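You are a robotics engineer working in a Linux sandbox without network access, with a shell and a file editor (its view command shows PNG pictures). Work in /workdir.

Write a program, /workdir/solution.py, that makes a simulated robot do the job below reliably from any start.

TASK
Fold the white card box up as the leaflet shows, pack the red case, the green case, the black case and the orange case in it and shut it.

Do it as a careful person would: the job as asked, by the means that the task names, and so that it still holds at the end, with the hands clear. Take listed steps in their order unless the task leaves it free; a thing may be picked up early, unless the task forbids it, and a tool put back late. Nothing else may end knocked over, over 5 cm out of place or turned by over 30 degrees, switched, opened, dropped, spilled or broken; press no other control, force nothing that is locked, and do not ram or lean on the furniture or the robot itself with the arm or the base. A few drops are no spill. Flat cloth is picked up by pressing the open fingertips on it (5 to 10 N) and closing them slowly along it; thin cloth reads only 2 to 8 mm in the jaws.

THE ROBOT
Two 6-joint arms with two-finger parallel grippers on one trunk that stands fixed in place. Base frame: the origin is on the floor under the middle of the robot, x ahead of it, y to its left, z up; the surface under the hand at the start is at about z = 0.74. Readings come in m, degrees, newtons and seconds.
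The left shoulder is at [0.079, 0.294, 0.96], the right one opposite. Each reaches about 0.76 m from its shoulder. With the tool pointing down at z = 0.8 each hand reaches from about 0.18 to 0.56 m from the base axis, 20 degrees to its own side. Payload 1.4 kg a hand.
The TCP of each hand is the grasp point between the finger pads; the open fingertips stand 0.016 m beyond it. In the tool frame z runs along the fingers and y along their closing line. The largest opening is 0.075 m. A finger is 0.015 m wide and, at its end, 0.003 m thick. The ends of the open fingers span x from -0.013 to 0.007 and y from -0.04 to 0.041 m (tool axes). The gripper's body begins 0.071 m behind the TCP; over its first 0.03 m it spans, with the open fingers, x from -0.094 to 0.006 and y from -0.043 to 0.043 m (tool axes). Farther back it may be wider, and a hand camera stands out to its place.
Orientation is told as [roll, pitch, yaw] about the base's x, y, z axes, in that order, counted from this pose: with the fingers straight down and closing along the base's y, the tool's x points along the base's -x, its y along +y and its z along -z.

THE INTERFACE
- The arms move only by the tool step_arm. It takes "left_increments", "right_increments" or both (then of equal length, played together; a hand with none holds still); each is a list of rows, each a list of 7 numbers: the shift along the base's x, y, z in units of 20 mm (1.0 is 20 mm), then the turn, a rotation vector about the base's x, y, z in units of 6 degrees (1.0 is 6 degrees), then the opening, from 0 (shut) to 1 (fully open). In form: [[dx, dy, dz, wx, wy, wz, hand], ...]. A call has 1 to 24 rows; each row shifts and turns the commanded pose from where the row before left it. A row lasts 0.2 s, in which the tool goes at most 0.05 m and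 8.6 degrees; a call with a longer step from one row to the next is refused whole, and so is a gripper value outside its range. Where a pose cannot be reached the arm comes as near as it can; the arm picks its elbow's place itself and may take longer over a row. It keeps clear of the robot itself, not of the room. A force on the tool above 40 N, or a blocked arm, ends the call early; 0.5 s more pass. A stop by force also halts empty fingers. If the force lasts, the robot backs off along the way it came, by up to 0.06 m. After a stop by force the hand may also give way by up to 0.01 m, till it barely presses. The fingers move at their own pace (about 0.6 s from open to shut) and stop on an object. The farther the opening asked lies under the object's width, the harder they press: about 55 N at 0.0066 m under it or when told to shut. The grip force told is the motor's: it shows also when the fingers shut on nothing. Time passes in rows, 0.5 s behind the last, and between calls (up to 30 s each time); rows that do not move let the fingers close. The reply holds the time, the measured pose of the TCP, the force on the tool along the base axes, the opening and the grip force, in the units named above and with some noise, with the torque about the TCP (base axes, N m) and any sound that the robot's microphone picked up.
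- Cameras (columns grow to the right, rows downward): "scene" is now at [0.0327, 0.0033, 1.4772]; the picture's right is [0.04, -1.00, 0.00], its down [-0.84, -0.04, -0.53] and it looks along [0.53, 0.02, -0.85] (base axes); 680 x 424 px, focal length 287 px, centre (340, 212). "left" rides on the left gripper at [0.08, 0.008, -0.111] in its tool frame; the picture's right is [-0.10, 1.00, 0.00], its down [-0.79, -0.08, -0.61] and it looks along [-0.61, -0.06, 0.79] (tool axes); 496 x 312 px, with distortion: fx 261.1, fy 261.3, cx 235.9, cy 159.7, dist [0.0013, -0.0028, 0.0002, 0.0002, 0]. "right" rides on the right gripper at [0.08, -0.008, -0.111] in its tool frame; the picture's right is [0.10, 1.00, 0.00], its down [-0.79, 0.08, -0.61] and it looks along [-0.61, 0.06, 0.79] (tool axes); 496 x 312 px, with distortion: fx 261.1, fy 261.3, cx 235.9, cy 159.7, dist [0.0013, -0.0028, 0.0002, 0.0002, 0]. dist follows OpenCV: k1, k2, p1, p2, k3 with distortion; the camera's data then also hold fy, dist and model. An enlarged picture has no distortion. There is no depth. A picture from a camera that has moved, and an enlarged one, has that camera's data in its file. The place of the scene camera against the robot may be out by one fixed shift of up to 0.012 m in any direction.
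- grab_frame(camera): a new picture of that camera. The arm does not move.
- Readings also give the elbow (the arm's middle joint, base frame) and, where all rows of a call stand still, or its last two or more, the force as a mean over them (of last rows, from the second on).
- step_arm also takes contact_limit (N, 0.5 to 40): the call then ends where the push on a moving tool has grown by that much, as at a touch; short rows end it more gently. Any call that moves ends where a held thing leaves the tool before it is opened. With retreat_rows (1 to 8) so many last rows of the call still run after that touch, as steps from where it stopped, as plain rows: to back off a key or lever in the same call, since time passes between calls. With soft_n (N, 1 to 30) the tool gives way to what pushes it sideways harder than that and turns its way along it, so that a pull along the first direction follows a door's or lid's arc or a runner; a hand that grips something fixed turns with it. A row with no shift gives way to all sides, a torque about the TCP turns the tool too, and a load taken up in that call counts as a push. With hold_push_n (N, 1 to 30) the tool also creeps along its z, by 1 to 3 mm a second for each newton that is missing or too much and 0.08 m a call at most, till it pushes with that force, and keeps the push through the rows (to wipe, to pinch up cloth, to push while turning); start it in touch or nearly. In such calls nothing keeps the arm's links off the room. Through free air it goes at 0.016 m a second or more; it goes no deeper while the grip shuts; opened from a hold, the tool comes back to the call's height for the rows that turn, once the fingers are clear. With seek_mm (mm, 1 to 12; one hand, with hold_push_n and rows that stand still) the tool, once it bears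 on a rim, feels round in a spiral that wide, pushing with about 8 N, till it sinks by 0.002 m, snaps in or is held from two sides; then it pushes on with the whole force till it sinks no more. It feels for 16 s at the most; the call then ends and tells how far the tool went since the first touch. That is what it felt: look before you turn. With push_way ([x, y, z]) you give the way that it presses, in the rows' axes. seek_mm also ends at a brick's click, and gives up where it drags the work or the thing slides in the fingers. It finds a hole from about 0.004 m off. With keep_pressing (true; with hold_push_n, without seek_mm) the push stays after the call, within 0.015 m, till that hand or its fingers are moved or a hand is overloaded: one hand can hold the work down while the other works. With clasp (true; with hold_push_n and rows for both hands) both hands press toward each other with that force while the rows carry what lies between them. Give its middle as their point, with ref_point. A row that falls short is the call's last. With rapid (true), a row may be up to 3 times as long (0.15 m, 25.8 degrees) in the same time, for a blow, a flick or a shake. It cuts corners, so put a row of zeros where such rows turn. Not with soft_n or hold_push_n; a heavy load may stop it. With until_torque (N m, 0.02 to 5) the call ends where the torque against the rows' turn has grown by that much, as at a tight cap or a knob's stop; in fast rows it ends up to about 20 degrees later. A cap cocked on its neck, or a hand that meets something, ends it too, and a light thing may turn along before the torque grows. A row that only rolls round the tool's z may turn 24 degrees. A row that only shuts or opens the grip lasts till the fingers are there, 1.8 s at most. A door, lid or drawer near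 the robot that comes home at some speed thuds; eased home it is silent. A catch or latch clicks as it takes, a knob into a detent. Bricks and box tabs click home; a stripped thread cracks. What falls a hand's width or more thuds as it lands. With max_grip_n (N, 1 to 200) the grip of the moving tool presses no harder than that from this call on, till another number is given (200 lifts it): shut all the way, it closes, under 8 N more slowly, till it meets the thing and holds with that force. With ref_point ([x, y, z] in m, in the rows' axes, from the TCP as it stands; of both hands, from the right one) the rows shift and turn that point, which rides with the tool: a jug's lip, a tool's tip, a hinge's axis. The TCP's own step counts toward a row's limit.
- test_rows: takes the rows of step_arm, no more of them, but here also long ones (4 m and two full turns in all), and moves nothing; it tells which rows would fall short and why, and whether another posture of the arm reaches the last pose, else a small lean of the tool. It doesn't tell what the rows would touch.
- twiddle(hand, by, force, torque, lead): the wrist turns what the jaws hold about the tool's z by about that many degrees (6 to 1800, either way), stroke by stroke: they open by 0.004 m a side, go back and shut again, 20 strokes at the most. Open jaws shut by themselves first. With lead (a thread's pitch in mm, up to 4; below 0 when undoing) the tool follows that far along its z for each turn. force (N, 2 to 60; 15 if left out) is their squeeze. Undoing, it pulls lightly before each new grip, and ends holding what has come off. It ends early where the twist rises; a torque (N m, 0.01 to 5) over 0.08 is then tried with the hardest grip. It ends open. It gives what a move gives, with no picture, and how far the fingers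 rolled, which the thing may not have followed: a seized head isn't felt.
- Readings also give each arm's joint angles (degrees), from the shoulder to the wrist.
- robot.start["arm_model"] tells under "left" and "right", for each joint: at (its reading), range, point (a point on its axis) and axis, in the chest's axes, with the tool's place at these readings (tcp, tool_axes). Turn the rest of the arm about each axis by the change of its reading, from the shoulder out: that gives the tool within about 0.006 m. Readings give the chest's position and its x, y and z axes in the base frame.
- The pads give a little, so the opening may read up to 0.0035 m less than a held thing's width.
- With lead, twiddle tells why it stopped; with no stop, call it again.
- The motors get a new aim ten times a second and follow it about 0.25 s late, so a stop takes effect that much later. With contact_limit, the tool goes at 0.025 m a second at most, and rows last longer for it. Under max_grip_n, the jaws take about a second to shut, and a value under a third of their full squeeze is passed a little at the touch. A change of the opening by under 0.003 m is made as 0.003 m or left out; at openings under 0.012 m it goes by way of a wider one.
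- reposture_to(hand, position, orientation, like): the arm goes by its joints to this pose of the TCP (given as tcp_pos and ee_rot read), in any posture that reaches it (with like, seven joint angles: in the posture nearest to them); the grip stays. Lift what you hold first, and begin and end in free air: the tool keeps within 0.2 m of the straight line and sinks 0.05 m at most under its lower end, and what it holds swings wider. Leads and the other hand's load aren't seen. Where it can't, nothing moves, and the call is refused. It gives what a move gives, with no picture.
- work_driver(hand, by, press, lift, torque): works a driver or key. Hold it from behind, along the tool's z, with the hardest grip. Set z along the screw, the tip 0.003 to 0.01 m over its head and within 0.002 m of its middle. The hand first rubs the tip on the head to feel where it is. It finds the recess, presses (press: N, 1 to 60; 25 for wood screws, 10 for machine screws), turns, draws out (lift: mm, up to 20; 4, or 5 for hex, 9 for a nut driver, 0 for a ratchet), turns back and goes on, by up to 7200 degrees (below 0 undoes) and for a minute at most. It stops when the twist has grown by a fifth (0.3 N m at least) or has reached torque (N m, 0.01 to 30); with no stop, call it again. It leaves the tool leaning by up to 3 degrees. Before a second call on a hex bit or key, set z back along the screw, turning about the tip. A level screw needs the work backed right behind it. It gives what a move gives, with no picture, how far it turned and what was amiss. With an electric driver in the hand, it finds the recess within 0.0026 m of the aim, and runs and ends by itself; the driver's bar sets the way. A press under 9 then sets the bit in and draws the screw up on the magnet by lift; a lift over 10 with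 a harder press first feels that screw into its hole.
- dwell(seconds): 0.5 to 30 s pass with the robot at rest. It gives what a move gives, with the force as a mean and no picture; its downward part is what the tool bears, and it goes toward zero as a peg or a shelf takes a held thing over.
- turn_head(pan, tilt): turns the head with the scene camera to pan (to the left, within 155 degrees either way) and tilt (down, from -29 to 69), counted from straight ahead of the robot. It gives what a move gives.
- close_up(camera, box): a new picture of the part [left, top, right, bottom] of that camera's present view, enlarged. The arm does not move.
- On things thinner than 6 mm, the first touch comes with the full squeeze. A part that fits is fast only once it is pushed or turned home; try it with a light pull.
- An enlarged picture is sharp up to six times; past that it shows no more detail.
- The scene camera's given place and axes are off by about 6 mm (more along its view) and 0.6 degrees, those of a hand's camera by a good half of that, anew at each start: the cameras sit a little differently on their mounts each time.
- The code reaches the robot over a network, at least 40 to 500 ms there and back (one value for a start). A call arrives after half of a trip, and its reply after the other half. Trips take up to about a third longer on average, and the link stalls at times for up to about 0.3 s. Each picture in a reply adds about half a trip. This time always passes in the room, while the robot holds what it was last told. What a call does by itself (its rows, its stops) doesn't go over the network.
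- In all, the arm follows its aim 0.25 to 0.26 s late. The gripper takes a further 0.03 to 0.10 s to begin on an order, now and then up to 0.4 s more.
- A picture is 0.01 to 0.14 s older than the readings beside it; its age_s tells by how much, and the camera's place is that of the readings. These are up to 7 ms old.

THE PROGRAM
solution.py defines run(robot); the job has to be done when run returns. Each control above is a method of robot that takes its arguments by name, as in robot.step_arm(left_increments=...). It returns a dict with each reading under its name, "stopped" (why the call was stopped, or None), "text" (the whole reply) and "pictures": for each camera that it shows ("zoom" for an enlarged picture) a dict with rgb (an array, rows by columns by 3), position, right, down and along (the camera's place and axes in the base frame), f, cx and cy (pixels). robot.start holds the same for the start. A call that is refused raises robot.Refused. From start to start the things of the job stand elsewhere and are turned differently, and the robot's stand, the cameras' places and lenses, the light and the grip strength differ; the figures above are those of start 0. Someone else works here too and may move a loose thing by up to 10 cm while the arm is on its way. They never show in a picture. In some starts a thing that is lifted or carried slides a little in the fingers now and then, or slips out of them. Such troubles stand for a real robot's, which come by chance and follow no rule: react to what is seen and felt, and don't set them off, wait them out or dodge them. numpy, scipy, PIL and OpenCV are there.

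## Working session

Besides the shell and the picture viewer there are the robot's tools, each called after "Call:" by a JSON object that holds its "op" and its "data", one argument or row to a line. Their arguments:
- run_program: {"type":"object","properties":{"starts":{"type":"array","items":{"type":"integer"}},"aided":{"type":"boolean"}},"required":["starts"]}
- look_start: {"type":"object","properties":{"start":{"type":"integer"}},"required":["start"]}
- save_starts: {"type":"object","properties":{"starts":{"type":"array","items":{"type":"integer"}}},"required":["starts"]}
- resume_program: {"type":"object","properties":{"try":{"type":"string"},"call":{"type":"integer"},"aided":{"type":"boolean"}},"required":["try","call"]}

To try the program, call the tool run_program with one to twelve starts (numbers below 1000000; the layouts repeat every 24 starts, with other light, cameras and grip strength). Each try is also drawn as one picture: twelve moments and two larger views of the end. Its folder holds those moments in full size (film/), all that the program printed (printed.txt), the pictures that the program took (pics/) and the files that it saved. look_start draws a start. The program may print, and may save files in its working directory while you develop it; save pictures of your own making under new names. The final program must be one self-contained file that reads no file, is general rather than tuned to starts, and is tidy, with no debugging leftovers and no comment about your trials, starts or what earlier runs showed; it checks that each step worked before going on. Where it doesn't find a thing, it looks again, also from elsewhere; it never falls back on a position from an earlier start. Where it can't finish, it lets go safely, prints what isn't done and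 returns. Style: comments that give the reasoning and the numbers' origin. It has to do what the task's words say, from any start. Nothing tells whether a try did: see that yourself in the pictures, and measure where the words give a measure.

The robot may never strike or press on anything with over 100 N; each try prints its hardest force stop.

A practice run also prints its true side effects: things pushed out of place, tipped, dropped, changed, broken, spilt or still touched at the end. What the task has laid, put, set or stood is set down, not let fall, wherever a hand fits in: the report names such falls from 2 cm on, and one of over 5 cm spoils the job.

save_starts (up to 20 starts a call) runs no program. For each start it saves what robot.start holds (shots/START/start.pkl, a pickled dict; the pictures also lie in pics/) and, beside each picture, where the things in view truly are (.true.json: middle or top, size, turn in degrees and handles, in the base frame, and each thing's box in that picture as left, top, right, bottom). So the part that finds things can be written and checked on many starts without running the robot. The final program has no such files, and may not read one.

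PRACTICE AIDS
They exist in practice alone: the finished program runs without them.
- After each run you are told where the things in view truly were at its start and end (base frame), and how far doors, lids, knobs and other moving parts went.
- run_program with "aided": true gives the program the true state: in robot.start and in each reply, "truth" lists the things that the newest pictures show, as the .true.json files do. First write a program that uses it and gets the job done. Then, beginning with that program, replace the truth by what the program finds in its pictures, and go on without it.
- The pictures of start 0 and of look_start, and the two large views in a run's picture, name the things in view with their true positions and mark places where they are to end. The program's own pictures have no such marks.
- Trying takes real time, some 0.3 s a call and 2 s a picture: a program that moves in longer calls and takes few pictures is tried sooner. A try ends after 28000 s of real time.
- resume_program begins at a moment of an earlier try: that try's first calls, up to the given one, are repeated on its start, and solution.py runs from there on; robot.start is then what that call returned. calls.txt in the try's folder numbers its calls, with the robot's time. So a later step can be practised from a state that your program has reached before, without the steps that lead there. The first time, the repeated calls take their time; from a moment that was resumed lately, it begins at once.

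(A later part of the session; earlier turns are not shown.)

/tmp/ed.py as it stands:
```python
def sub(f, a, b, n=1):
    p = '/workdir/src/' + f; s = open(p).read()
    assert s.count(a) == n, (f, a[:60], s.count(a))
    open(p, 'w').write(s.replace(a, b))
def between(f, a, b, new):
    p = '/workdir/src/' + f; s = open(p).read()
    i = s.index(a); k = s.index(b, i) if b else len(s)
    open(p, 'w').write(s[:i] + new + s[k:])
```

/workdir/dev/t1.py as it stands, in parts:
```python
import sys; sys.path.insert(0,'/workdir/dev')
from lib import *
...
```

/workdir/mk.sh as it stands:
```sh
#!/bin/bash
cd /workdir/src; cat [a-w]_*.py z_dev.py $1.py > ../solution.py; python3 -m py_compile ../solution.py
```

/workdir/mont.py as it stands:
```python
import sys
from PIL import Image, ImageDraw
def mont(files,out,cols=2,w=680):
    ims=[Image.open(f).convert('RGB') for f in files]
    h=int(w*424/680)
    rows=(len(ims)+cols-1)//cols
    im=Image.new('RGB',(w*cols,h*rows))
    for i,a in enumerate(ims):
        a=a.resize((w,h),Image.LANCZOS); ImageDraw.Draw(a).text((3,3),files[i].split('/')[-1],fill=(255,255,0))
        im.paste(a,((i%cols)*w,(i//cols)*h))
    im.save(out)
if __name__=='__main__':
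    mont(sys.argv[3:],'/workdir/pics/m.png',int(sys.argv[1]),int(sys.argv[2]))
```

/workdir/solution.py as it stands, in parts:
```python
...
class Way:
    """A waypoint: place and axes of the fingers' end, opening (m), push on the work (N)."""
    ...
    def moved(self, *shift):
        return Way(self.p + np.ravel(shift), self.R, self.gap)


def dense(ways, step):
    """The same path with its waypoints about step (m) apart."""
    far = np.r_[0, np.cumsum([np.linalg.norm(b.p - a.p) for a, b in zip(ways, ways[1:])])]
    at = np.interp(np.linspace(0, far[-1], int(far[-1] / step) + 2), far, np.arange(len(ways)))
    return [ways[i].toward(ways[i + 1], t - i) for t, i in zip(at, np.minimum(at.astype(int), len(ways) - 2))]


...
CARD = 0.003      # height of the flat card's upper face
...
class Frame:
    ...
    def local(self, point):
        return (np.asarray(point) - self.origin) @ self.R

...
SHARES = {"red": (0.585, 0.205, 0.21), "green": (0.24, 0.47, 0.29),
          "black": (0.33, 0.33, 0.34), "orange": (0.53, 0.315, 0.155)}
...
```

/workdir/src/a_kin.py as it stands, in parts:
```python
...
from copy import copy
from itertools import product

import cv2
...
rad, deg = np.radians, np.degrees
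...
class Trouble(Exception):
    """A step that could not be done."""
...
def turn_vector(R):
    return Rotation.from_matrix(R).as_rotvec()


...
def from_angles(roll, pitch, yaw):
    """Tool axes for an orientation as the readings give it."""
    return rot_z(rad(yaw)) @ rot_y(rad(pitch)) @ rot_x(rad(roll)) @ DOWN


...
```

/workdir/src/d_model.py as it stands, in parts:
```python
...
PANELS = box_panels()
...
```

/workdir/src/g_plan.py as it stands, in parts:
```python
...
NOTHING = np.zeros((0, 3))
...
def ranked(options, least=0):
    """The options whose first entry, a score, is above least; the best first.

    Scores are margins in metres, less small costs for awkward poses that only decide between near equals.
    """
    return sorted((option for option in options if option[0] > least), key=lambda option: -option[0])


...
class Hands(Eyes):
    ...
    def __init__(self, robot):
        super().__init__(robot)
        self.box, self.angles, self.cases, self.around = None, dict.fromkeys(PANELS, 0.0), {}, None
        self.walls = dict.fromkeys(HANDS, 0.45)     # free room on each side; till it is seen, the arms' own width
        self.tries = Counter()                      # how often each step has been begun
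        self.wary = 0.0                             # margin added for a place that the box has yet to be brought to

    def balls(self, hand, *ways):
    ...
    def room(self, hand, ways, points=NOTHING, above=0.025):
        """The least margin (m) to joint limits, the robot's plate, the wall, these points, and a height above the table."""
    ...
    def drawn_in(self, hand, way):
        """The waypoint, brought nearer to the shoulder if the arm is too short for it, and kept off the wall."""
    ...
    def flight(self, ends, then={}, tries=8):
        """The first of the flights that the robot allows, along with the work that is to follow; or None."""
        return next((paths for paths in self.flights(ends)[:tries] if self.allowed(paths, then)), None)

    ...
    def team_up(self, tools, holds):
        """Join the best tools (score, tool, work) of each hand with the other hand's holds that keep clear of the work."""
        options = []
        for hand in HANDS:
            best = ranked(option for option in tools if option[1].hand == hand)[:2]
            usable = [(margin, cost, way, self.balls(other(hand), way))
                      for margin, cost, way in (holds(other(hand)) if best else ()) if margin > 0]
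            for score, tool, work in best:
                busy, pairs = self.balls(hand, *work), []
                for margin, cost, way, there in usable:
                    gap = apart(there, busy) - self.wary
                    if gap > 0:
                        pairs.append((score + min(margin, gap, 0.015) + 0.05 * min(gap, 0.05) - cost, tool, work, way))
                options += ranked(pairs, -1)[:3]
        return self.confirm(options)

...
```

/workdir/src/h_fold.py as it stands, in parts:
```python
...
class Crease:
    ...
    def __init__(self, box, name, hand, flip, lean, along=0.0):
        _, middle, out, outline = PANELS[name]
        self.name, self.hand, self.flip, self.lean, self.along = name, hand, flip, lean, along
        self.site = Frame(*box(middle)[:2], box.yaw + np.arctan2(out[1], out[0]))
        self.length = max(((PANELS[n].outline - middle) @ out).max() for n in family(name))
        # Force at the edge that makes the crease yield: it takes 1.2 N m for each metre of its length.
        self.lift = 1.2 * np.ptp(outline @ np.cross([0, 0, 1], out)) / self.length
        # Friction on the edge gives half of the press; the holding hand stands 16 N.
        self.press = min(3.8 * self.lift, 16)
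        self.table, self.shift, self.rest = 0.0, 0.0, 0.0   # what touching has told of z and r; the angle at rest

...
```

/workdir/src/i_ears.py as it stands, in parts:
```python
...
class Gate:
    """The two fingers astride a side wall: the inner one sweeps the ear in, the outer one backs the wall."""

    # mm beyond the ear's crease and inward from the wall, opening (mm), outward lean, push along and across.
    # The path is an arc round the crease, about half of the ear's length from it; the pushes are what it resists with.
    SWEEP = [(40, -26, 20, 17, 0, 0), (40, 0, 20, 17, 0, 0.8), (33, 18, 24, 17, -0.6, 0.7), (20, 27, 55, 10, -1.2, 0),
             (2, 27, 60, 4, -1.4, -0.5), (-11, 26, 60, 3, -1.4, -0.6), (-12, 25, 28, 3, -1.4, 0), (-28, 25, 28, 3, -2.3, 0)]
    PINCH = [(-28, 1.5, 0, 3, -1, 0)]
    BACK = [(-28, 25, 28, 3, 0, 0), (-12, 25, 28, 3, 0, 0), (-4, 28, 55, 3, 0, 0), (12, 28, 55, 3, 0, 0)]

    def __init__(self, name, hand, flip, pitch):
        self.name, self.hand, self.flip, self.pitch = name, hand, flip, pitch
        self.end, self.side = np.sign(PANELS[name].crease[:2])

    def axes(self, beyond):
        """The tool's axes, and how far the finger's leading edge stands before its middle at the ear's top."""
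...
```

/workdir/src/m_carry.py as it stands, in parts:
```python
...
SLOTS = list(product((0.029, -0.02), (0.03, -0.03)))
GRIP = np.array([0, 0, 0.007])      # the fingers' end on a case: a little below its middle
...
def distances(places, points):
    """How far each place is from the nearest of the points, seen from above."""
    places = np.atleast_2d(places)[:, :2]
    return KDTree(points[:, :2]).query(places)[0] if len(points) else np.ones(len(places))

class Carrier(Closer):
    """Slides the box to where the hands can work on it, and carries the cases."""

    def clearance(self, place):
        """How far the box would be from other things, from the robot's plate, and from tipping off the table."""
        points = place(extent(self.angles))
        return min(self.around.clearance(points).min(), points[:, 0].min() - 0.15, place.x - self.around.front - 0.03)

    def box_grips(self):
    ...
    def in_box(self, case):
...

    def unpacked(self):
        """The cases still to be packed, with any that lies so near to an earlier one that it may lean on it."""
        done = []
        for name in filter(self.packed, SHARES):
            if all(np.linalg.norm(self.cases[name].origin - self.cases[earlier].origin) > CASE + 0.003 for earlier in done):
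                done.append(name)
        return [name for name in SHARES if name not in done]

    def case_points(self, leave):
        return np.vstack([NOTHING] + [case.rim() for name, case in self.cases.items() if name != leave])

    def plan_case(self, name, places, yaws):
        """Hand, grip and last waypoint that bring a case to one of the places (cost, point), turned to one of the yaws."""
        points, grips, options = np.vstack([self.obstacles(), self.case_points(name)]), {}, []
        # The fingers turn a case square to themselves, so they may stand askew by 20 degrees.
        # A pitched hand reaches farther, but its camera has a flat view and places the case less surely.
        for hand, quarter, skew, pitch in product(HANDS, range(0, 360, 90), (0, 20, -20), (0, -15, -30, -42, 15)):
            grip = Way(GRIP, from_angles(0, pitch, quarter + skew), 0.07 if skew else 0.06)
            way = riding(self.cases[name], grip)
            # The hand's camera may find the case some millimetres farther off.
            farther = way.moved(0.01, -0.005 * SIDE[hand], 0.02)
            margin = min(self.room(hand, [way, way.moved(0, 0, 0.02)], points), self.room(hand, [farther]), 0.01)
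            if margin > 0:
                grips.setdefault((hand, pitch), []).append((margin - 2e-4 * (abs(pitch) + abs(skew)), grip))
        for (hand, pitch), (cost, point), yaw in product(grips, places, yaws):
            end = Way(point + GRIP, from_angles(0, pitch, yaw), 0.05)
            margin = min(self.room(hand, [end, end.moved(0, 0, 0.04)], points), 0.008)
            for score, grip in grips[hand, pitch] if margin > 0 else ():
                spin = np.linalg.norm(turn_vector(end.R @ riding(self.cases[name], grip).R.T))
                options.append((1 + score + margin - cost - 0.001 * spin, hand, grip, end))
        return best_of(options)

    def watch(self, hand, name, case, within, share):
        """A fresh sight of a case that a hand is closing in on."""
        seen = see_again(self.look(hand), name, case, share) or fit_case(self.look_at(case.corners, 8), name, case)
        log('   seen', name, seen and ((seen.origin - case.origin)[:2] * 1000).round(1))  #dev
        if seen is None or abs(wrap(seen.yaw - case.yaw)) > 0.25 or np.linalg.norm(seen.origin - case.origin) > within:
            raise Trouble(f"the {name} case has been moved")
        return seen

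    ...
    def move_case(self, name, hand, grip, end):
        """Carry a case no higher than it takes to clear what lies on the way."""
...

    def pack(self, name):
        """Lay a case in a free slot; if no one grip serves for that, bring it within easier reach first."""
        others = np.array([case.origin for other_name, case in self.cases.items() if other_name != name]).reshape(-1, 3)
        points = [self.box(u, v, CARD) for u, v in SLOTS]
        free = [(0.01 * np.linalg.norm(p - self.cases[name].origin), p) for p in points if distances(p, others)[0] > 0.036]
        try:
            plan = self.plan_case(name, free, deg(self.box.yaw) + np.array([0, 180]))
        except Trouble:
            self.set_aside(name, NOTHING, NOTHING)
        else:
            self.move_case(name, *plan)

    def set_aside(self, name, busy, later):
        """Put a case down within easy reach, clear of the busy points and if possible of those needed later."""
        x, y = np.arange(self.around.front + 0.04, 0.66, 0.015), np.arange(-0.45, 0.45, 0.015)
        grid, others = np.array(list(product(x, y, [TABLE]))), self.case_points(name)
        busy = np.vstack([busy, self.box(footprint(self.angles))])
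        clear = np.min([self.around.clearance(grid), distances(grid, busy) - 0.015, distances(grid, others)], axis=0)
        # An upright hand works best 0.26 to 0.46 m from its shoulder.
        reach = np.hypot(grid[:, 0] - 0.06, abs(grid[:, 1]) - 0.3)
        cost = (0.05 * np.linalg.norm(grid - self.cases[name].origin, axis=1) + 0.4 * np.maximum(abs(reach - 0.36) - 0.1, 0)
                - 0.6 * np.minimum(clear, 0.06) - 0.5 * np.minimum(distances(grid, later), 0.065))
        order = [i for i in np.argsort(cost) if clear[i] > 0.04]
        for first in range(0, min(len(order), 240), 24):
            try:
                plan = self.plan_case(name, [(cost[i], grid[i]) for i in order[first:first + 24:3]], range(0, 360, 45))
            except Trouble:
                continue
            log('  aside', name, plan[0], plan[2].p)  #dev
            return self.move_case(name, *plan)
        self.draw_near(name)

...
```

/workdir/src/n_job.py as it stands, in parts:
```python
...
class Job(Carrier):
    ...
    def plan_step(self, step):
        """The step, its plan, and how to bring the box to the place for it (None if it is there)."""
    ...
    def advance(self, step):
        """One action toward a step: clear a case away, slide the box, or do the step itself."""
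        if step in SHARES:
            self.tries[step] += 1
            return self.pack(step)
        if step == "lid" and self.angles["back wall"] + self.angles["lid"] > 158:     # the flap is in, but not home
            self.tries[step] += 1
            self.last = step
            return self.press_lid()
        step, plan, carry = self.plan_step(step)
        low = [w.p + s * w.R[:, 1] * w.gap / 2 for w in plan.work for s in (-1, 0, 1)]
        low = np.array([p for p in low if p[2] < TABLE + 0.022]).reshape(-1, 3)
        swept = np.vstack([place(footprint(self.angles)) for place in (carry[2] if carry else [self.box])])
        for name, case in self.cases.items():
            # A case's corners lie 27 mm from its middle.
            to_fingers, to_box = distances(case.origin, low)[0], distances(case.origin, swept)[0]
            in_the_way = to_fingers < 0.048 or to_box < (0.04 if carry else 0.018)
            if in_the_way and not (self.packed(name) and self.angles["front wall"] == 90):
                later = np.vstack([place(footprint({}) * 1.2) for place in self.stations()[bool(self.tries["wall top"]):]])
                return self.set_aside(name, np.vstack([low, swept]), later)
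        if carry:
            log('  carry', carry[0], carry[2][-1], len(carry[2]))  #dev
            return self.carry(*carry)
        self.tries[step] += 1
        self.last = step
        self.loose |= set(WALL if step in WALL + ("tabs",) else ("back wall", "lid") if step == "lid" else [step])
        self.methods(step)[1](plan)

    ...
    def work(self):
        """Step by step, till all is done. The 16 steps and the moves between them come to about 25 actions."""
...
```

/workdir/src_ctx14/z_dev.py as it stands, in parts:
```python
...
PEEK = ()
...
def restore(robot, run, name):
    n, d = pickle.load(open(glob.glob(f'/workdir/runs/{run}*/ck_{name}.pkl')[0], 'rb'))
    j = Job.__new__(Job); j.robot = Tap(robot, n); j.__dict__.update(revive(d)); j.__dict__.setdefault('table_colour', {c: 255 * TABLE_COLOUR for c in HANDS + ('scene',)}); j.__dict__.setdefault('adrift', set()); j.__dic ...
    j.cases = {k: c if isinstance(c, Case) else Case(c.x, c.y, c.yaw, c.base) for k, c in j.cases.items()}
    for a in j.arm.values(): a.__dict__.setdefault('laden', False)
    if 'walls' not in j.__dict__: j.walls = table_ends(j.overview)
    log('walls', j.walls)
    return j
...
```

Call:
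{"op": "resume_program", "data": {
  "try": "126_start62",
  "call": 258,
  "aided": true
}}

```text
start 62: the program ran to its end; ended at 361 s after 25 calls; force stops 0; side effects: order box is still touched; picture: runs/129_start62/film.png
truly, at the start (base frame, m): white card box middle [0.404, 0.157, 0.741], turned 114.0 degrees; red case middle [0.339, 0.374, 0.749], turned 70.0 degrees; white card box inside top [0.403, 0.156, 0.743], turned 114.0 degrees; green case middle [0.487, 0.369, 0.749], turned 7.0 degrees; black case middle [0.381, -0.07, 0.749], turned -28.0 degrees; orange case middle [0.301, -0.119, 0.749], turned -68.0 degrees; white card box right back ear middle [0.285, 0.221, 0.741], turned to 0.0 degrees (shut 90.0, open 0.0); white card box right side middle [0.36, 0.255, 0.741], turned to 0.0 degrees (shut 90.0, open 0.0); white card box right lid wing middle [0.215, 0.178, 0.741], turned to 0.0 degrees (shut 90.0, open 0.0); white card box left lid wing middle [0.295, 0.0, 0.741], turned to 0.0 degrees (shut 90.0, open 0.0); white card box right front ear middle [0.438, 0.29, 0.741], turned to -0.0 degrees (shut 90.0, open 0.0); white card box back wall middle [0.329, 0.122, 0.741], turned to -0.0 degrees (shut 90.0, open 0.0); white card box left back ear middle [0.374, 0.024, 0.741], turned to 0.0 degrees (shut 90.0, open 0.0); white card box lid flap middle [0.19, 0.06, 0.741], turned to 0.0 degrees (shut 90.0, open 0.0); white card box lid middle [0.257, 0.09, 0.741], turned to -0.0 degrees (shut 90.0, open 0.0); white card box front wall middle [0.48, 0.191, 0.741], turned to -0.0 degrees (shut 90.0, open 0.0)
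truly, at the end (base frame, m): white card box middle [0.426, -0.003, 0.741], turned 90.0 degrees; white card box inside top [0.424, -0.003, 0.743], turned 90.0 degrees; black case middle [0.462, -0.224, 0.749], turned -45.0 degrees; orange case middle [0.248, -0.188, 0.749], turned -73.0 degrees; white card box right front ear middle [0.511, 0.092, 0.762], turned to 0.0 degrees (shut 90.0, open 0.0); white card box left side middle [0.427, -0.097, 0.762], turned to 68.3 degrees (shut 90.0, open 0.0); white card box right side middle [0.425, 0.091, 0.762], turned to 69.1 degrees (shut 90.0, open 0.0); white card box left front ear middle [0.491, -0.072, 0.771], turned to 76.4 degrees (shut 90.0, open 0.0); white card box front wall middle [0.509, -0.002, 0.742], turned to 0.3 degrees (shut 90.0, open 0.0); white card box left back ear middle [0.344, -0.098, 0.761], turned to 0.0 degrees (shut 90.0, open 0.0); white card box back wall middle [0.343, -0.003, 0.741], turned to 0.0 degrees (shut 90.0, open 0.0); white card box wall top middle [0.534, -0.002, 0.742], turned to 0.2 degrees (shut 90.0, open 0.0); white card box inner wall middle [0.559, -0.002, 0.742], turned to 0.8 degrees (shut 90.0, open 0.0); white card box right back ear middle [0.343, 0.091, 0.761], turned to 0.0 degrees (shut 90.0, open 0.0); white card box lid middle [0.265, -0.004, 0.742], turned to 0.0 degrees (shut 90.0, open 0.0); white card box left lid wing middle [0.263, -0.102, 0.742], turned to 0.0 degrees (shut 90.0, open 0.0)
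truly, parts that move: white card box right back ear turns from 90 (shut) to 0 (open) degrees: 0 at the start, 0 to 0.1 on the way, 0 at the end; white card box right side turns from 90 (shut) to 0 (open) degrees: 0 at the start, 0 to 133.3 on the way, 69.1 at the end; white card box right lid wing turns from 90 (shut) to 0 (open) degrees: 0 at the start, 0 to 0 on the way, 0 at the end; white card box left lid wing turns from 90 (shut) to 0 (open) degrees: 0 at the start, 0 to 0 on the way, 0 at the end; white card box right front ear turns from 90 (shut) to 0 (open) degrees: -0 at the start, -1.9 to 9.6 on the way, 0 at the end; white card box back wall turns from 90 (shut) to 0 (open) degrees: -0 at the start, -1 to 0.4 on the way, 0 at the end; white card box left back ear turns from 90 (shut) to 0 (open) degrees: 0 at the start, 0 to 0 on the way, 0 at the end; white card box lid flap turns from 90 (shut) to 0 (open) degrees: 0 at the start, 0 to 0 on the way, 0 at the end
```

```bash
cd /workdir && cut -c1-200 runs/129_start62/log.txt; python3 mont.py 4 400 runs/129_start62/q*.png
```

```text
walls {'left': np.float64(0.6300000000000012), 'right': np.float64(0.6849999999999999)}
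  plan 0.04 left {'flip': -1, 'pitch': 0}
  check 0.0
2 [-102. -129.   30.] [-2.  7. 11.] 20 -1.8 48.2
4 [-103. -125.   33.] [-2. 16. 14.] 20 -1.6 55.1
6 [-105.  -91.   39.] [ 1. -5. 20.] 20 9.6 100.7
8 [-104.  -88.   40.] [ 3. -0. 21.] 20 9.6 101.4
10 [-103.  -85.   39.] [ 6.  5. 20.] 23 9.5 106.7
12 [-72. -89.  14.] [-13.   2.  -3.] 55 0.0 69.1
```

View /workdir/pics/m.png

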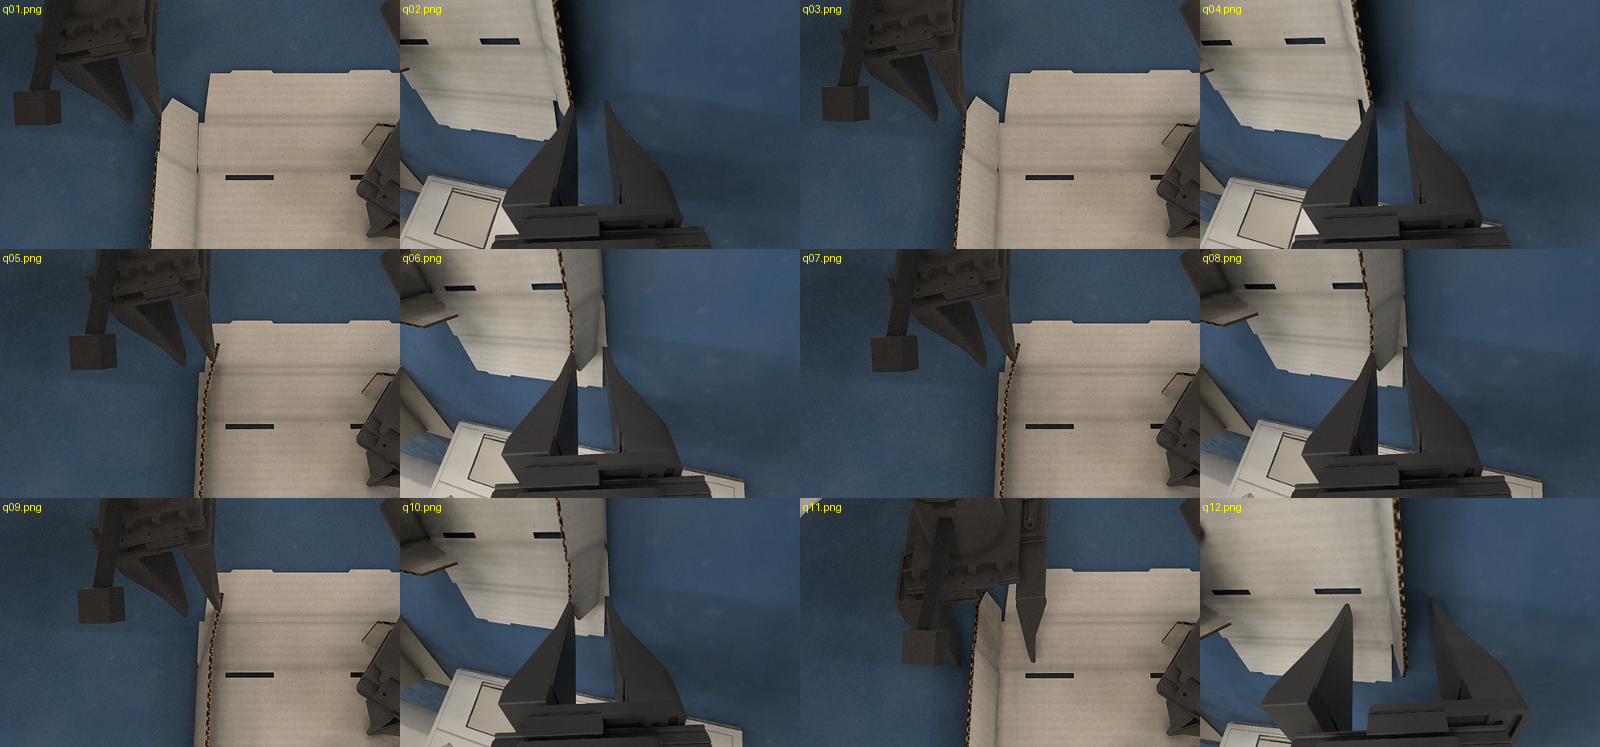

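```bash
cd /workdir && awk '/^P23 /,/^P31 /' runs/126_start62/log.txt | cut -c1-250; grep -n "team_up\|def plan_roll" -A0 src/*.py; sed -n '/^class Case/,/^def off_middle/p' src/e_sight.py src/d_model.py src/c_see.py | head -150
```

```text
P23 call 677 t 1064 cpu 64: ['flap'] 0
  plan 0.0271 left {'flip': 1, 'lean': 0}
  check 0.0
     flap l [37.  4.] miss [ 1. -1.  1.] sh 0.0 -0.2 push [-16.3   2.5] gap 46.2
     flap l [36.  8.] miss [ 0. -1.  1.] sh 0.0 -0.2 push [-16.7   1.9] gap 46.5
     flap l [36.  4.] miss [ 1. -1.  0.] sh 0.0 -0.1 push [-16.3   2.5] gap 46.5
     flap l [36.  7.] miss [ 1. -1.  0.] sh 0.0 -0.1 push [-16.7   2. ] gap 46.5
     flap l [36.  8.] miss [ 1. -2. -2.] sh 0.0 -0.1 push [-16.8   0.2] gap 46.5
     flap l [36.  8.] miss [ 1. -2. -3.] sh 0.0 -0.1 push [-16.8  -0.1] gap 46.5
     flap l [36.  9.] miss [ 1. -2. -3.] sh 0.0 -0.1 push [-16.8   0.4] gap 46.5
     flap l [35. 10.] miss [ 1. -1. -2.] sh 0.0 -0.1 push [-16.8   0.6] gap 46.2
     flap l [35. 10.] miss [ 2. -2. -3.] sh 0.0 -0.1 push [-16.7   0.1] gap 46.2
     flap l [35. 11.] miss [ 2. -2. -3.] sh 0.0 -0.1 push [-16.7   0.6] gap 46.2
     flap l [35. 12.] miss [ 1. -1. -2.] sh 0.0 -0.1 push [-16.7   0.9] gap 46.5
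     flap l [35. 12.] miss [ 2. -2. -3.] sh 0.0 -0.1 push [-16.6   0.5] gap 46.5
     flap l [34. 15.] miss [ 1. -1. -0.] sh 0.0 -0.1 push [-16.6   1.1] gap 46.2
         flap l [34.  3.] miss [ 0. -0. -2.] sh 0.3 -0.1 push [-8.2 -0.2] gap 45.5
         flap l [33.  8.] miss [ 1. -0. -1.] sh 0.3 -0.1 push [-8.8  0.8] gap 45.5
         flap l [32. 11.] miss [ 1. -0. -2.] sh 0.3 -0.1 push [-8.8  1.3] gap 45.5
         flap l [30. 15.] miss [ 1. -0. -1.] sh 0.3 -0.1 push [-8.4  1.4] gap 45.5
         flap l [28. 19.] miss [ 1. -0. -0.] sh 0.3 -0.1 push [-7.8  1.3] gap 45.5
         flap l [22. 24.] miss [-2. -0.  3.] sh 0.3 -0.1 push [-7.1  1.2] gap 45.5
         flap l [16. 29.] miss [-2.  1.  4.] sh 0.3 -0.1 push [-6.3  0.5] gap 45.5
         flap l [ 7. 29.] miss [-7.  0.  5.] sh 0.3 -0.1 push [-6.5  0.1] gap 45.2
         flap l [-6. 27.] miss [-7.  1.  3.] sh 0.3 -0.1 push [-6.4 -1.9] gap 45.2
     flap l [-6. 27.] miss [-7.  1.  3.] sh 0.3 -0.1 push [-6.4 -1.9] gap 45.2
 s25 (0.3612, 0.0242, 89.1) [1.2 0.2 0.1] [0. 0.] fw=90 wt=90 iw=90 flap=52 ls=90 lfe=90 lbe=89 lw=93 rs=90 rfe=90 rbe=88 rw=95
    share 0.95
    fit black  (0.4640, -0.2236, 45.4) 0.09
P24 call 727 t 1130 cpu 66: ['red'] 0
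    share 1.0
    fit red  (0.3404, 0.3756, 69.5) 0.1
   seen red [0.7 1.7]
    share 1.0
    fit red  (0.3397, 0.3774, 70.4) 0.11
   seen red [-0.7  1.9]
    share 1.0
    fit red  (0.3396, 0.3776, 70.5) 0.11
   seen red [-0.2  0.1]
   came [ 2. -2.  0.] [ 0.23  0.39 -0.66  0.05  0.36  0.14] droop [ 0.23 -0.1   0.13  0.2   0.08  0.05]
   in hand 0.0 height 5.6 pitch 0 miss [ 1. -1.  0.]
   down miss [ 0. -0.  2.] [-0.17 -0.28 -0.25  0.4  -0.38 -0.23] [-1.  1.  1. -1. -1. -1.] [-0.7 -0.1  4.9]
 s26 (0.3612, 0.0243, 89.1) [1.2 0.3 0.1] [0. 0.] fw=90 wt=90 iw=90 flap=52 ls=90 lfe=90 lbe=90 lw=93 rs=90 rfe=90 rbe=88 rw=95
P25 call 748 t 1160 cpu 67: ['green'] 0
    share 0.99
    fit green  (0.4891, 0.3678, 6.5) 0.08
   seen green [ 2.6 -0.5]
    share 0.92
    fit green  (0.4885, 0.3683, 7.1) 0.09
   seen green [-0.6  0.5]
    share 0.96
    fit green  (0.4879, 0.3698, 7.7) 0.08
   seen green [-0.6  1.4]
   came [ 1. -3. -0.] [ 0.09  0.46 -0.75  0.11 -0.21  0.32] droop [ 0.18 -0.17  0.22 -0.08 -0.17 -0.03]
   in hand -0.9 height 4.9 pitch 0 miss [-2.  2. -1.]
   down miss [2. 1. 1.] [-0.06  0.14 -0.35  0.14  0.36  0.23] [ 1.  1.  1. -1.  1.  1.] [-0.6  0.4  3.8]
 s27 (0.3612, 0.0243, 89.1) [1.2 0.3 0.1] [0. 0.] fw=90 wt=90 iw=90 flap=52 ls=90 lfe=90 lbe=90 lw=93 rs=90 rfe=90 rbe=89 rw=95
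    share 0.86
    fit green  (0.3947, 0.0565, -0.2) 0.08
P26 call 770 t 1193 cpu 69: ['black'] 0
    share 0.72
    fit black  (0.4594, -0.2260, 45.3) 0.12
   seen black [-4.6 -2.3]
    share 0.96
    fit black  (0.4597, -0.2275, 44.9) 0.15
   seen black [ 0.3 -1.6]
    share 0.96
    fit black  (0.4601, -0.2273, 45.0) 0.15
   seen black [0.3 0.2]
STOP stopped in row 15 (right hand): the held thing left the tool; the commanded pose is now the measured one
   near [(9, 16, 175), (9, 17, 182), (8, 16, 187)] [array([376.,  97., 189.]), array([-21.,  29.,  57.])]
!! Trying again: a move was cut short: stopped in row 15 (right hand): the held thing left the tool; the commanded pose is now the measured one
   realigned left [-1. -0. -0.] [ 0.24 -0.09  0.25 -0.16  0.08 -0.  ]
   realigned right [-1. -0. -1.] [ 0.29  0.01 -0.51  0.44  0.13  0.18]
 s28 (0.3612, 0.0243, 89.2) [1.2 0.3 0.2] [0. 0.] fw=90 wt=90 iw=90 flap=52 ls=90 lfe=90 lbe=90 lw=93 rs=90 rfe=90 rbe=88 rw=95
    fit black  (0.3641, 0.0120, 76.8) 0.11
P27 call 790 t 1225 cpu 70: ['orange'] 0
  aside orange right [ 0.29 -0.18  0.75]
    share 1.0
    fit orange  (0.2473, -0.1887, 18.3) 0.08
   seen orange [-2.5 -0.5]
STOP right hand out of reach, approached as far as the arm can: row 2 (row 2: the arm would meet the robot's body; short by 0.011 m and 0.0 degrees)
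   near [(10, 16, 386), (10, 17, 392), (10, 15, 398)] [array([374.,  97., 190.]), array([-218.,  114.,   51.])]
STOP right hand out of reach, approached as far as the arm can: row 1 (row 1: the arm would meet the robot's body; short by 0.024 m and 1.0 degrees)
   near [(10, 16, 386), (10, 17, 392), (10, 15, 398)] [array([374.,  97., 190.]), array([-218.,  114.,   51.])]
!! Trying again: a move was cut short: right hand out of reach, approached as far as the arm can: row 1 (row 1: the arm would meet the robot's body; short by 0.024 m and 1.0 degrees)
   realigned left [0. 1. 1.] [ 0.24 -0.09  0.25 -0.16  0.08 -0.  ]
   realigned right [-1. -3.  2.] [ 0.19 -0.2  -0.27  0.38  0.2   0.16]
 s29 (0.3612, 0.0243, 89.1) [1.2 0.3 0.1] [0. 0.] fw=90 wt=90 iw=90 flap=52 ls=90 lfe=90 lbe=90 lw=93 rs=90 rfe=90 rbe=88 rw=95
    fit orange  (0.2498, -0.1882, 17.6) 0.07
P28 call 807 t 1250 cpu 72: ['orange'] 1
  aside orange right [ 0.29 -0.18  0.75]
    share 1.0
    fit orange  (0.2474, -0.1888, 18.3) 0.08
   seen orange [-2.4 -0.6]
STOP right hand out of reach, approached as far as the arm can: row 2 (row 2: the arm would meet the robot's body; short by 0.012 m and 0.0 degrees)
   near [(10, 16, 385), (10, 17, 392), (10, 15, 398)] [array([375.,  97., 191.]), array([-219.,  114.,   51.])]
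STOP right hand out of reach, approached as far as the arm can: row 1 (row 1: the arm would meet the robot's body; short by 0.024 m and 1.0 degrees)
   near [(10, 16, 386), (10, 17, 392), (10, 15, 398)] [array([375.,  97., 191.]), array([-219.,  114.,   51.])]
!! Trying again: a move was cut short: right hand out of reach, approached as far as the arm can: row 1 (row 1: the arm would meet the robot's body; short by 0.024 m and 1.0 degrees)
   realigned left [-0. -1.  0.] [ 0.24 -0.09  0.25 -0.16  0.08 -0.  ]
   realigned right [0. 1. 2.] [ 0.05 -0.37 -0.14  0.43  0.06  0.  ]
 s30 (0.3612, 0.0243, 89.1) [1.2 0.3 0.1] [0. 0.] fw=90 wt=90 iw=90 flap=52 ls=90 lfe=90 lbe=90 lw=93 rs=90 rfe=90 rbe=88 rw=95
    fit orange  (0.2498, -0.1882, 17.7) 0.06
P29 call 824 t 1276 cpu 74: ['orange'] 2
  aside orange right [ 0.29 -0.18  0.75]
    share 1.0
    fit orange  (0.2473, -0.1887, 18.3) 0.07
   seen orange [-2.4 -0.5]
STOP right hand out of reach, approached as far as the arm can: row 2 (row 2: the arm would meet the robot's body; short by 0.011 m and 0.0 degrees)
   near [(10, 16, 384), (10, 17, 391), (10, 15, 397)] [array([374.,  97., 190.]), array([-216.,  114.,   51.])]
STOP right hand out of reach, approached as far as the arm can: row 1 (row 1: the arm would meet the robot's body; short by 0.024 m and 1.0 degrees)
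   near [(10, 16, 384), (10, 17, 391), (10, 15, 397)] [array([374.,  97., 190.]), array([-216.,  114.,   51.])]
!! Trying again: a move was cut short: right hand out of reach, approached as far as the arm can: row 1 (row 1: the arm would meet the robot's body; short by 0.024 m and 1.0 degrees)
   realigned left [-1.  0.  0.] [ 0.24 -0.09  0.25 -0.16  0.08 -0.  ]
   realigned right [ 1. -3.  2.] [-0.   -0.31 -0.21  0.48  0.07  0.01]
 s31 (0.3612, 0.0243, 89.1) [1.2 0.3 0.1] [0. 0.] fw=90 wt=90 iw=90 flap=52 ls=90 lfe=90 lbe=90 lw=93 rs=90 rfe=90 rbe=88 rw=95
    fit orange  (0.2497, -0.1882, 17.8) 0.06
P30 call 841 t 1301 cpu 75: ['orange'] 3
  aside orange right [ 0.29 -0.18  0.75]
    share 1.0
    fit orange  (0.2480, -0.1888, 18.2) 0.08
   seen orange [-1.8 -0.6]
STOP right hand out of reach, approached as far as the arm can: row 2 (row 2: the arm would meet the robot's body; short by 0.013 m and 0.0 degrees)
   near [(10, 16, 384), (10, 17, 391), (10, 15, 397)] [array([375.,  97., 190.]), array([-219.,  113.,   52.])]
!! Trying again: a move was cut short: right hand out of reach, approached as far as the arm can: row 2 (row 2: the arm would meet the robot's body; short by 0.013 m and 0.0 degrees)
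   realigned left [-1.  0.  0.] [ 0.24 -0.09  0.25 -0.16  0.08 -0.  ]
   realigned right [2. 0. 1.] [ 0.12 -0.45  0.14  0.25  0.13 -0.06]
 s32 (0.3612, 0.0243, 89.1) [1.2 0.3 0.1] [0. 0.] fw=90 wt=90 iw=90 flap=52 ls=90 lfe=90 lbe=90 lw=93 rs=90 rfe=90 rbe=89 rw=95
    fit orange  (0.2497, -0.1882, 17.7) 0.06
P31 call 857 t 1325 cpu 77: ['orange'] 4
src/g_plan.py:232:    def team_up(self, tools, holds):
--
src/h_fold.py:96:        return self.team_up(tools, lambda hand: self.holds(hand, spots, force))
--
src/i_ears.py:56:        return self.team_up(tools, lambda hand: self.holds(hand, [(0, 0.04 * away), (0, 0.02 * away)], 16))
--
src/k_wall.py:33:    def plan_roll(self, name):
--
src/k_wall.py:45:        return self.team_up(tools, lambda hand: self.holds(hand, spots, force))
--
src/l_lid.py:104:        return self.team_up(tools, self.paddles)
class Case(Frame):
    """A case that lies flat, or stands on a narrow face."""

    def __init__(self, x, y, yaw, base=0.0, standing=False):
        super().__init__(x, y, yaw, base)
        self.standing, self.period = standing, np.pi if standing else np.pi / 2
        self.corners = self(CUBE * ((CASE_HEIGHT, CASE, CASE) if standing else (CASE, CASE, CASE_HEIGHT)))

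    def rim(self):
        """Points round its top."""
        return np.insert(rim_points(self.corners[:4, :2], 0.006, 0.004, 0)[0], 2, self.corners[0, 2], axis=1)


def likeness(rgb, table_colour, name, tint=0.0, dark=1.22):
    """From 0 to 1, how much each pixel looks like this case; its sides take a tint from the table.

    The black case shares its hue with the card, so its channels must also add up to less than dark.
    """
    rgb = rgb / table_colour * TABLE_COLOUR
    total = rgb.sum(-1) + 1e-3
    off, bluer = rgb / total[..., None] - SHARES[name], TABLE_COLOUR / TABLE_COLOUR.sum() - SHARES[name]
    off = np.linalg.norm(off - np.clip(off @ bluer / (bluer @ bluer), -tint / 2, tint)[..., None] * bluer, axis=-1)
    return np.clip(2.2 - off / 0.035, 0, 1) * (np.clip(5.5 - 5 * total / dark, 0, 1) if name == "black" else 1)


def search_case(view, name, front):
    """The middles of the likeliest patches of this colour and of a case's size, beyond the table's front edge."""
    cell, found = 0.002, []
    x, y = np.arange(front - 0.005, 0.9, cell), np.arange(-0.54, 0.54, cell)
    like = likeness(view.top_view(x, y, TABLE + 0.012), view.table_colour, name)
    radius = np.hypot(*np.mgrid[-18:19, -18:19]) * cell
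    disc, ring = radius < 0.018, (radius > 0.03) & (radius < 0.036)
    pattern = disc / disc.sum() - 1.2 * ring / ring.sum()     # the colour within the case's edges, none beyond its corners
    match = cv2.filter2D(like.astype(np.float32), -1, pattern, borderType=cv2.BORDER_CONSTANT)
    for _ in range(5):
        _, score, _, (j, i) = cv2.minMaxLoc(match)
        if score > 0.3:
            found.append((x[i], y[j], TABLE))
        cv2.circle(match, (j, i), 16, 0, -1)
    return np.reshape(found, (-1, 3))


def fit_case(view, name, guess):
    """The place and turn of a case, or None if it isn't about where it is guessed to be."""
    def drawing(x):
        corners = view.pixel(Case(*x, guess.base, guess.standing).corners) - 0.5
        hull = cv2.convexHull(np.round(corners * 16).astype(np.int32))
        return cv2.fillConvexPoly(np.zeros(view.rgb.shape[:2], np.uint8), hull, 1, shift=4)

    # The gold print is filled in, and what lies over 25 mm from the expected outline is left out.
    # In the box the black case's channels add up to 0.65, those of the darkest card to 0.85.
    size = np.linalg.norm(view.pixel(guess(0.001, 0, 0)) - view.pixel(guess(0, 0.001, 0))) / np.sqrt(2)
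    x = np.array([guess.x, guess.y, guess.yaw])
    like = likeness(view.smooth, view.table_colour, name, 0.25, 0.79 if guess.base else 1.22)
    like = cv2.morphologyEx(like * grown(drawing(x), int(25 * size)), cv2.MORPH_CLOSE, np.ones((int(3 * size) | 1,) * 2))
    parts, count = ndi.label(ndi.binary_fill_holes(like > 0.5))
    if count == 0:
        return None
    patch = (parts == np.argmax(ndi.sum(drawing(x), parts, range(1, count + 1))) + 1).astype(np.float32)
    x = align(lambda x: drawing(x) - patch, x, [0.001, 0.001, 1e-6], (6, 6, 4))
    x[2] = min(np.arange(0, guess.period, rad(10)), key=lambda yaw: abs(drawing([*x[:2], yaw]) - patch).sum())
    x = align(lambda x: drawing(x) - patch, x, [0.001, 0.001, 0.04], (3, 2, 1, 1))
    wrong = abs(drawing(x) - patch).sum() / max(drawing(x).sum(), 1)
    log('    fit', name, 'standing' * guess.standing, Frame(*x), round(wrong, 2))  #dev
    x[2] = guess.yaw + wrap(x[2] - guess.yaw, guess.period)
    return Case(*x, guess.base, guess.standing) if wrong < 0.22 and drawing(x).any() else None


def see_again(view, name, case, least):
    """A case near its known place, or None.

    Where a wall or a finger spoils its outline, the right colour on the least share of its top will do.
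    """
    grid = np.array(list(product(np.linspace(0.13, 0.87, 7), repeat=2)))
    top = case.corners[0] + grid @ (case.corners[[1, 3]] - case.corners[0])
    share = likeness(view.colour(view.pixel(top)[None]), view.table_colour, name, 0.25).mean()
    log('    share', round(share, 2))  #dev
    return fit_case(view, name, case) or (case if share > least else None)


def off_middle(view, name, middle, along):
```

```bash
cd /workdir && python3 - <<'EOF'
import sys; sys.path.insert(0,'/workdir/dev')
from ed import *
f='i_ears.py'
sub(f, "SWEEP = [(40, -26, 20, 17, 0, 0),", "SWEEP = [(40, -36, 14, 17, 0, 0),")
sub(f, '''    # The path is an arc round the crease, about half of the ear's length from it; the pushes are what it resists with.
''', '''    # The path begins well outside the ear, whose top leans out by up to 20 mm. It is an arc round the crease,
    # about half of the ear's length from it; the pushes are what the ear resists with.
''')
sub(f, '''        self.end, self.side = np.sign(PANELS[name].crease[:2])
''', '''        self.end, self.side = np.sign(PANELS[name].crease[:2])
        self.key = name, hand, flip, pitch
''')
sub('h_fold.py', '''        self.name, self.hand, self.flip, self.lean, self.along = name, hand, flip, lean, along
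''', '''        self.name, self.hand, self.flip, self.lean, self.along = name, hand, flip, lean, along
        self.key = name, hand, flip, lean
''')
EOF
sed -n 1,60p src/k_wall.py; grep -n "take_hold\|confirm" src/*.py
```

```text
# ---------------------------------------------------------------- the front wall

class Roller(Ears):
    """The front wall is kinked at its top, rolled over the ears, and pressed till its tabs click."""

    def kink(self, plan):
        """Stand the wall up, pinch it just above its top crease, and lay it back with that part kept upright."""
        crease, hand = plan.tool, plan.tool.hand

        def held(wall, tilt, gap=0.0, push=(0, 0)):     # the wall's top crease is 46 mm from its foot
            return crease.at(0.046 * np.cos(rad(wall)) + gap / 2, 0.046 * np.sin(rad(wall)) + CARD / 2, push, tilt, gap)

        self.take_hold(plan)
        start = self.loosen(crease)
        depth = min(crease.length * np.sin(rad(start)), 0.016)
        self.reach_edge(crease, start, depth)
        self.move({hand: [crease.edge(angle, max(depth, deeper), crease.lift * np.interp(angle, [10, 60], [1.8, 0.3]))
                          for angle, deeper in zip(np.linspace(start, 78, 6), np.linspace(depth, 0.012, 6))]}, step=0.004)
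        self.trace(crease); self.peek('front wall')  #dev
        self.move({hand: 2 * [held(78, 9, 0.02, (-1, 0))] + [held(78, 9)]}, step=0.006, max_grip_n=30, rest=3)
        self.trace(crease); self.peek('front wall')  #dev
        if self.arm[hand].gap < CARD / 3:
            raise Trouble("the fingers missed the front wall")
        self.move({hand: [held(55, -5), held(30, -12), held(8, -17, 0, (0, -2))]}, step=0.004, spin=3.0, rest=1)
        self.trace(crease); self.peek('front wall')  #dev
        self.move({hand: [held(20, -10), held(33, 0)]}, step=0.004, spin=3.0)
        self.move({hand: held(33, 0, 0.03)}, rest=2)
        self.move({hand: self.arm[hand].goal.moved(0, 0, 0.06)})
        self.let_go(other(hand))

    def plan_roll(self, name):
        """The rolling hand must also leave room for all that the other one does meanwhile."""
        spots, force, _ = fold_recipe(name)
        points, tools = self.obstacles(family(name) + family("left side") + family("right side")), []
        for hand, flip, (lean, along) in product(HANDS, (1, -1), ((0, 0), (0, 0.02), (0, -0.02), (12, 0), (-12, 0))):
            roll = Roll(self.box, name, hand, flip, lean, along)
            work = roll.ways(Roll.OVER)[::2]
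            margin = min(self.room(hand, work + roll.ways(Roll.HOME)[-1:], points), 0.012)
            for options in self.helps(roll) if margin > 0 else ():
                margin = min(margin, max((option[0] for option in options), default=0))
            if margin > 0:
                tools.append((margin * (1 - abs(lean) / 60 - 2 * abs(along)), roll, work))
        return self.team_up(tools, lambda hand: self.holds(hand, spots, force))

    def roll(self, plan):
        """The outer finger stands the wall up, then the inner one rolls its upper part down over the ears."""
        roll, hand, helper = plan.tool, plan.tool.hand, other(plan.tool.hand)
        *sides, top = self.helps(roll)
        self.take_hold(plan)
        self.move({hand: roll.ways(Roll.OVER)}, step=0.005)
        self.trace(roll); self.peek('front wall')  #dev
        self.angles.update(Roll.HALF_WAY)
        self.let_go(helper)
        for _ in range(3):
            for options in sides:
                away, pressing = self.reach(options)[1]
                self.move({helper: pressing}, step=0.005, rest=1)
                self.move({helper: away}, step=0.006)
src/g_plan.py:246:        return self.confirm(options)
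src/g_plan.py:248:    def confirm(self, options):
src/g_plan.py:266:    def take_hold(self, plan):
src/h_fold.py:101:        self.take_hold(plan)
src/i_ears.py:62:        self.take_hold(plan)
src/k_wall.py:15:        self.take_hold(plan)
src/k_wall.py:51:        self.take_hold(plan)
src/l_lid.py:109:        self.take_hold(plan)
src/x1.py:6:    j.take_hold(plan)
```

```bash
cd /workdir && python3 - <<'EOF'
import sys; sys.path.insert(0,'/workdir/dev')
from ed import *
f='g_plan.py'
sub(f, '''        self.tries = Counter()                      # how often each step has been begun
''', '''        self.tries = Counter()                      # how often each step has been begun
        self.used = Counter()                       # and how often the present one with each pose of the hand
''')
sub(f, '''        """Join the best tools (score, tool, work) of each hand with the other hand's holds that keep clear of the work."""
        options = []
''', '''        """Join the best tools (score, tool, work) of each hand with the other hand's holds that keep clear of the work.

        A tool that has failed twice gives way to one that is nearly as good.
        """
        tools, options = [(score * 0.7 ** (self.used[tool.key] // 2), tool, work) for score, tool, work in tools], []
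''')
sub('n_job.py', '''        step, plan, carry = self.plan_step(step)
''', '''        if self.tries[step] == 0:
            self.used.clear()
        step, plan, carry = self.plan_step(step)
''')
sub('z_dev.py', "j.__dict__.setdefault('adrift', set());", "j.__dict__.setdefault('adrift', set()); j.__dict__.setdefault('used', Counter());")
sub('a_kin.py', "from itertools import product\n", "from functools import lru_cache\nfrom itertools import product\n")
f='m_carry.py'
between(f, '    def unpacked(self):', '    def case_points', '''    def off_slot(self, name):
        return distances(self.box.local(self.cases[name].origin), np.array(SLOTS))[0]

    def unpacked(self):
        """The cases still to be packed, with any that may lean on a better placed one; that is put right three times at most."""
        done = []
        for name in sorted(filter(self.packed, SHARES), key=self.off_slot):
            if self.tries[name] > 3 or all(gap_between(self.cases[name], self.cases[better]) > 0.002 for better in done):
                done.append(name)
        return [name for name in SHARES if name not in done]

''')
sub(f, '''class Carrier(Closer):''', '''def gap_between(*cases):
    """The gap between two cases, seen from above; less than 0 where they overlap."""
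    gaps = []
    for one, another in (cases, cases[::-1]):
        own, beside = one.local(one.corners)[:, :2], one.local(another.corners)[:, :2]
        gaps += [*(beside.min(0) - own.max(0)), *(own.min(0) - beside.max(0))]
    return max(gaps)


class Carrier(Closer):''')
between(f, '                grips.setdefault((hand, pitch), [])', '    def watch(self', '''                grips.setdefault((hand, pitch), []).append((margin - 2e-4 * (abs(pitch) + abs(skew)), grip, way))
        for (hand, pitch), (cost, point), yaw in product(grips, places, yaws):
            end = Way(point + GRIP, from_angles(0, pitch, yaw), 0.05)
            margin = min(self.room(hand, [end, end.moved(0, 0, 0.04)], points), 0.008)
            for score, grip, way in grips[hand, pitch] if margin > 0 else ():
                spin = np.linalg.norm(turn_vector(end.R @ way.R.T))
                options.append((1 + score + margin - cost - 0.001 * spin, hand, grip, way, end))
        admits = lru_cache(None)(self.admits)
        for _, hand, grip, way, end in ranked(options)[:300]:
            if admits(hand, way) and admits(hand, end):
                return hand, grip, end
        raise Trouble("there is no room for the hands")

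    def admits(self, hand, way):
        """Would the robot let the hand come down to this waypoint, even if it lay 4 mm nearer to its trunk?"""
        above = self.drawn_in(hand, way.moved(0, 0, 0.06))
        return bool(self.flight({hand: above}, {hand: dense([above, way.moved(-0.004, 0, 0)], 0.02)}, 2))

''')
between(f, '    def pack(self, name):', '    def set_aside', '''    def free_slots(self, name):
        """The slots (cost, point) that the other cases leave for this one."""
        others = np.reshape([case.origin for case in self.cases.values() if case is not self.cases[name]], (-1, 3))
        points = [self.box(u, v, CARD) for u, v in SLOTS]
        return [(0.01 * np.linalg.norm(p - self.cases[name].origin), p) for p in points if distances(p, others)[0] > 0.036]

    def pack(self, name):
        """Lay a case in a free slot; if no one grip serves for that, bring it within easier reach first.

        If no slot is free, another case takes up two of them, and that one is packed anew.
        """
        if not self.free_slots(name):
            name = max((inside for inside in SHARES if inside != name and self.in_box(self.cases[inside])), key=self.off_slot)
        self.tries[name] += 1
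        try:
            plan = self.plan_case(name, self.free_slots(name), deg(self.box.yaw) + np.array([0, 180]))
        except Trouble:
            self.set_aside(name, NOTHING, NOTHING)
        else:
            self.move_case(name, *plan)

''')
sub('n_job.py', '''            self.tries[step] += 1
            return self.pack(step)''', '''            return self.pack(step)''')
EOF
cat > src/x1.py <<'EOF'
def run(robot):
    global PEEK, STOP
    STOP = lambda j, steps: steps == ['lid']
    j = restore(robot, '126_start62', 27)
    try: j.work()
    except Stop: pass
EOF
./mk.sh x1 && tail -n 3 solution.py
```

```text
    j = restore(robot, '126_start62', 27)
    try: j.work()
    except Stop: pass
```

```bash
cd /workdir && python3 - <<'EOF'
import sys; sys.path.insert(0,'/workdir/dev')
from ed import *
sub('n_job.py', '''        self.tries[step] += 1
        self.last = step
        self.loose''', '''        self.tries[step] += 1
        self.used[plan.tool.key] += 1
        self.last = step
        self.loose''')
EOF
./mk.sh x1 && tail -n 3 solution.py
```

```text
    j = restore(robot, '126_start62', 27)
    try: j.work()
    except Stop: pass
```

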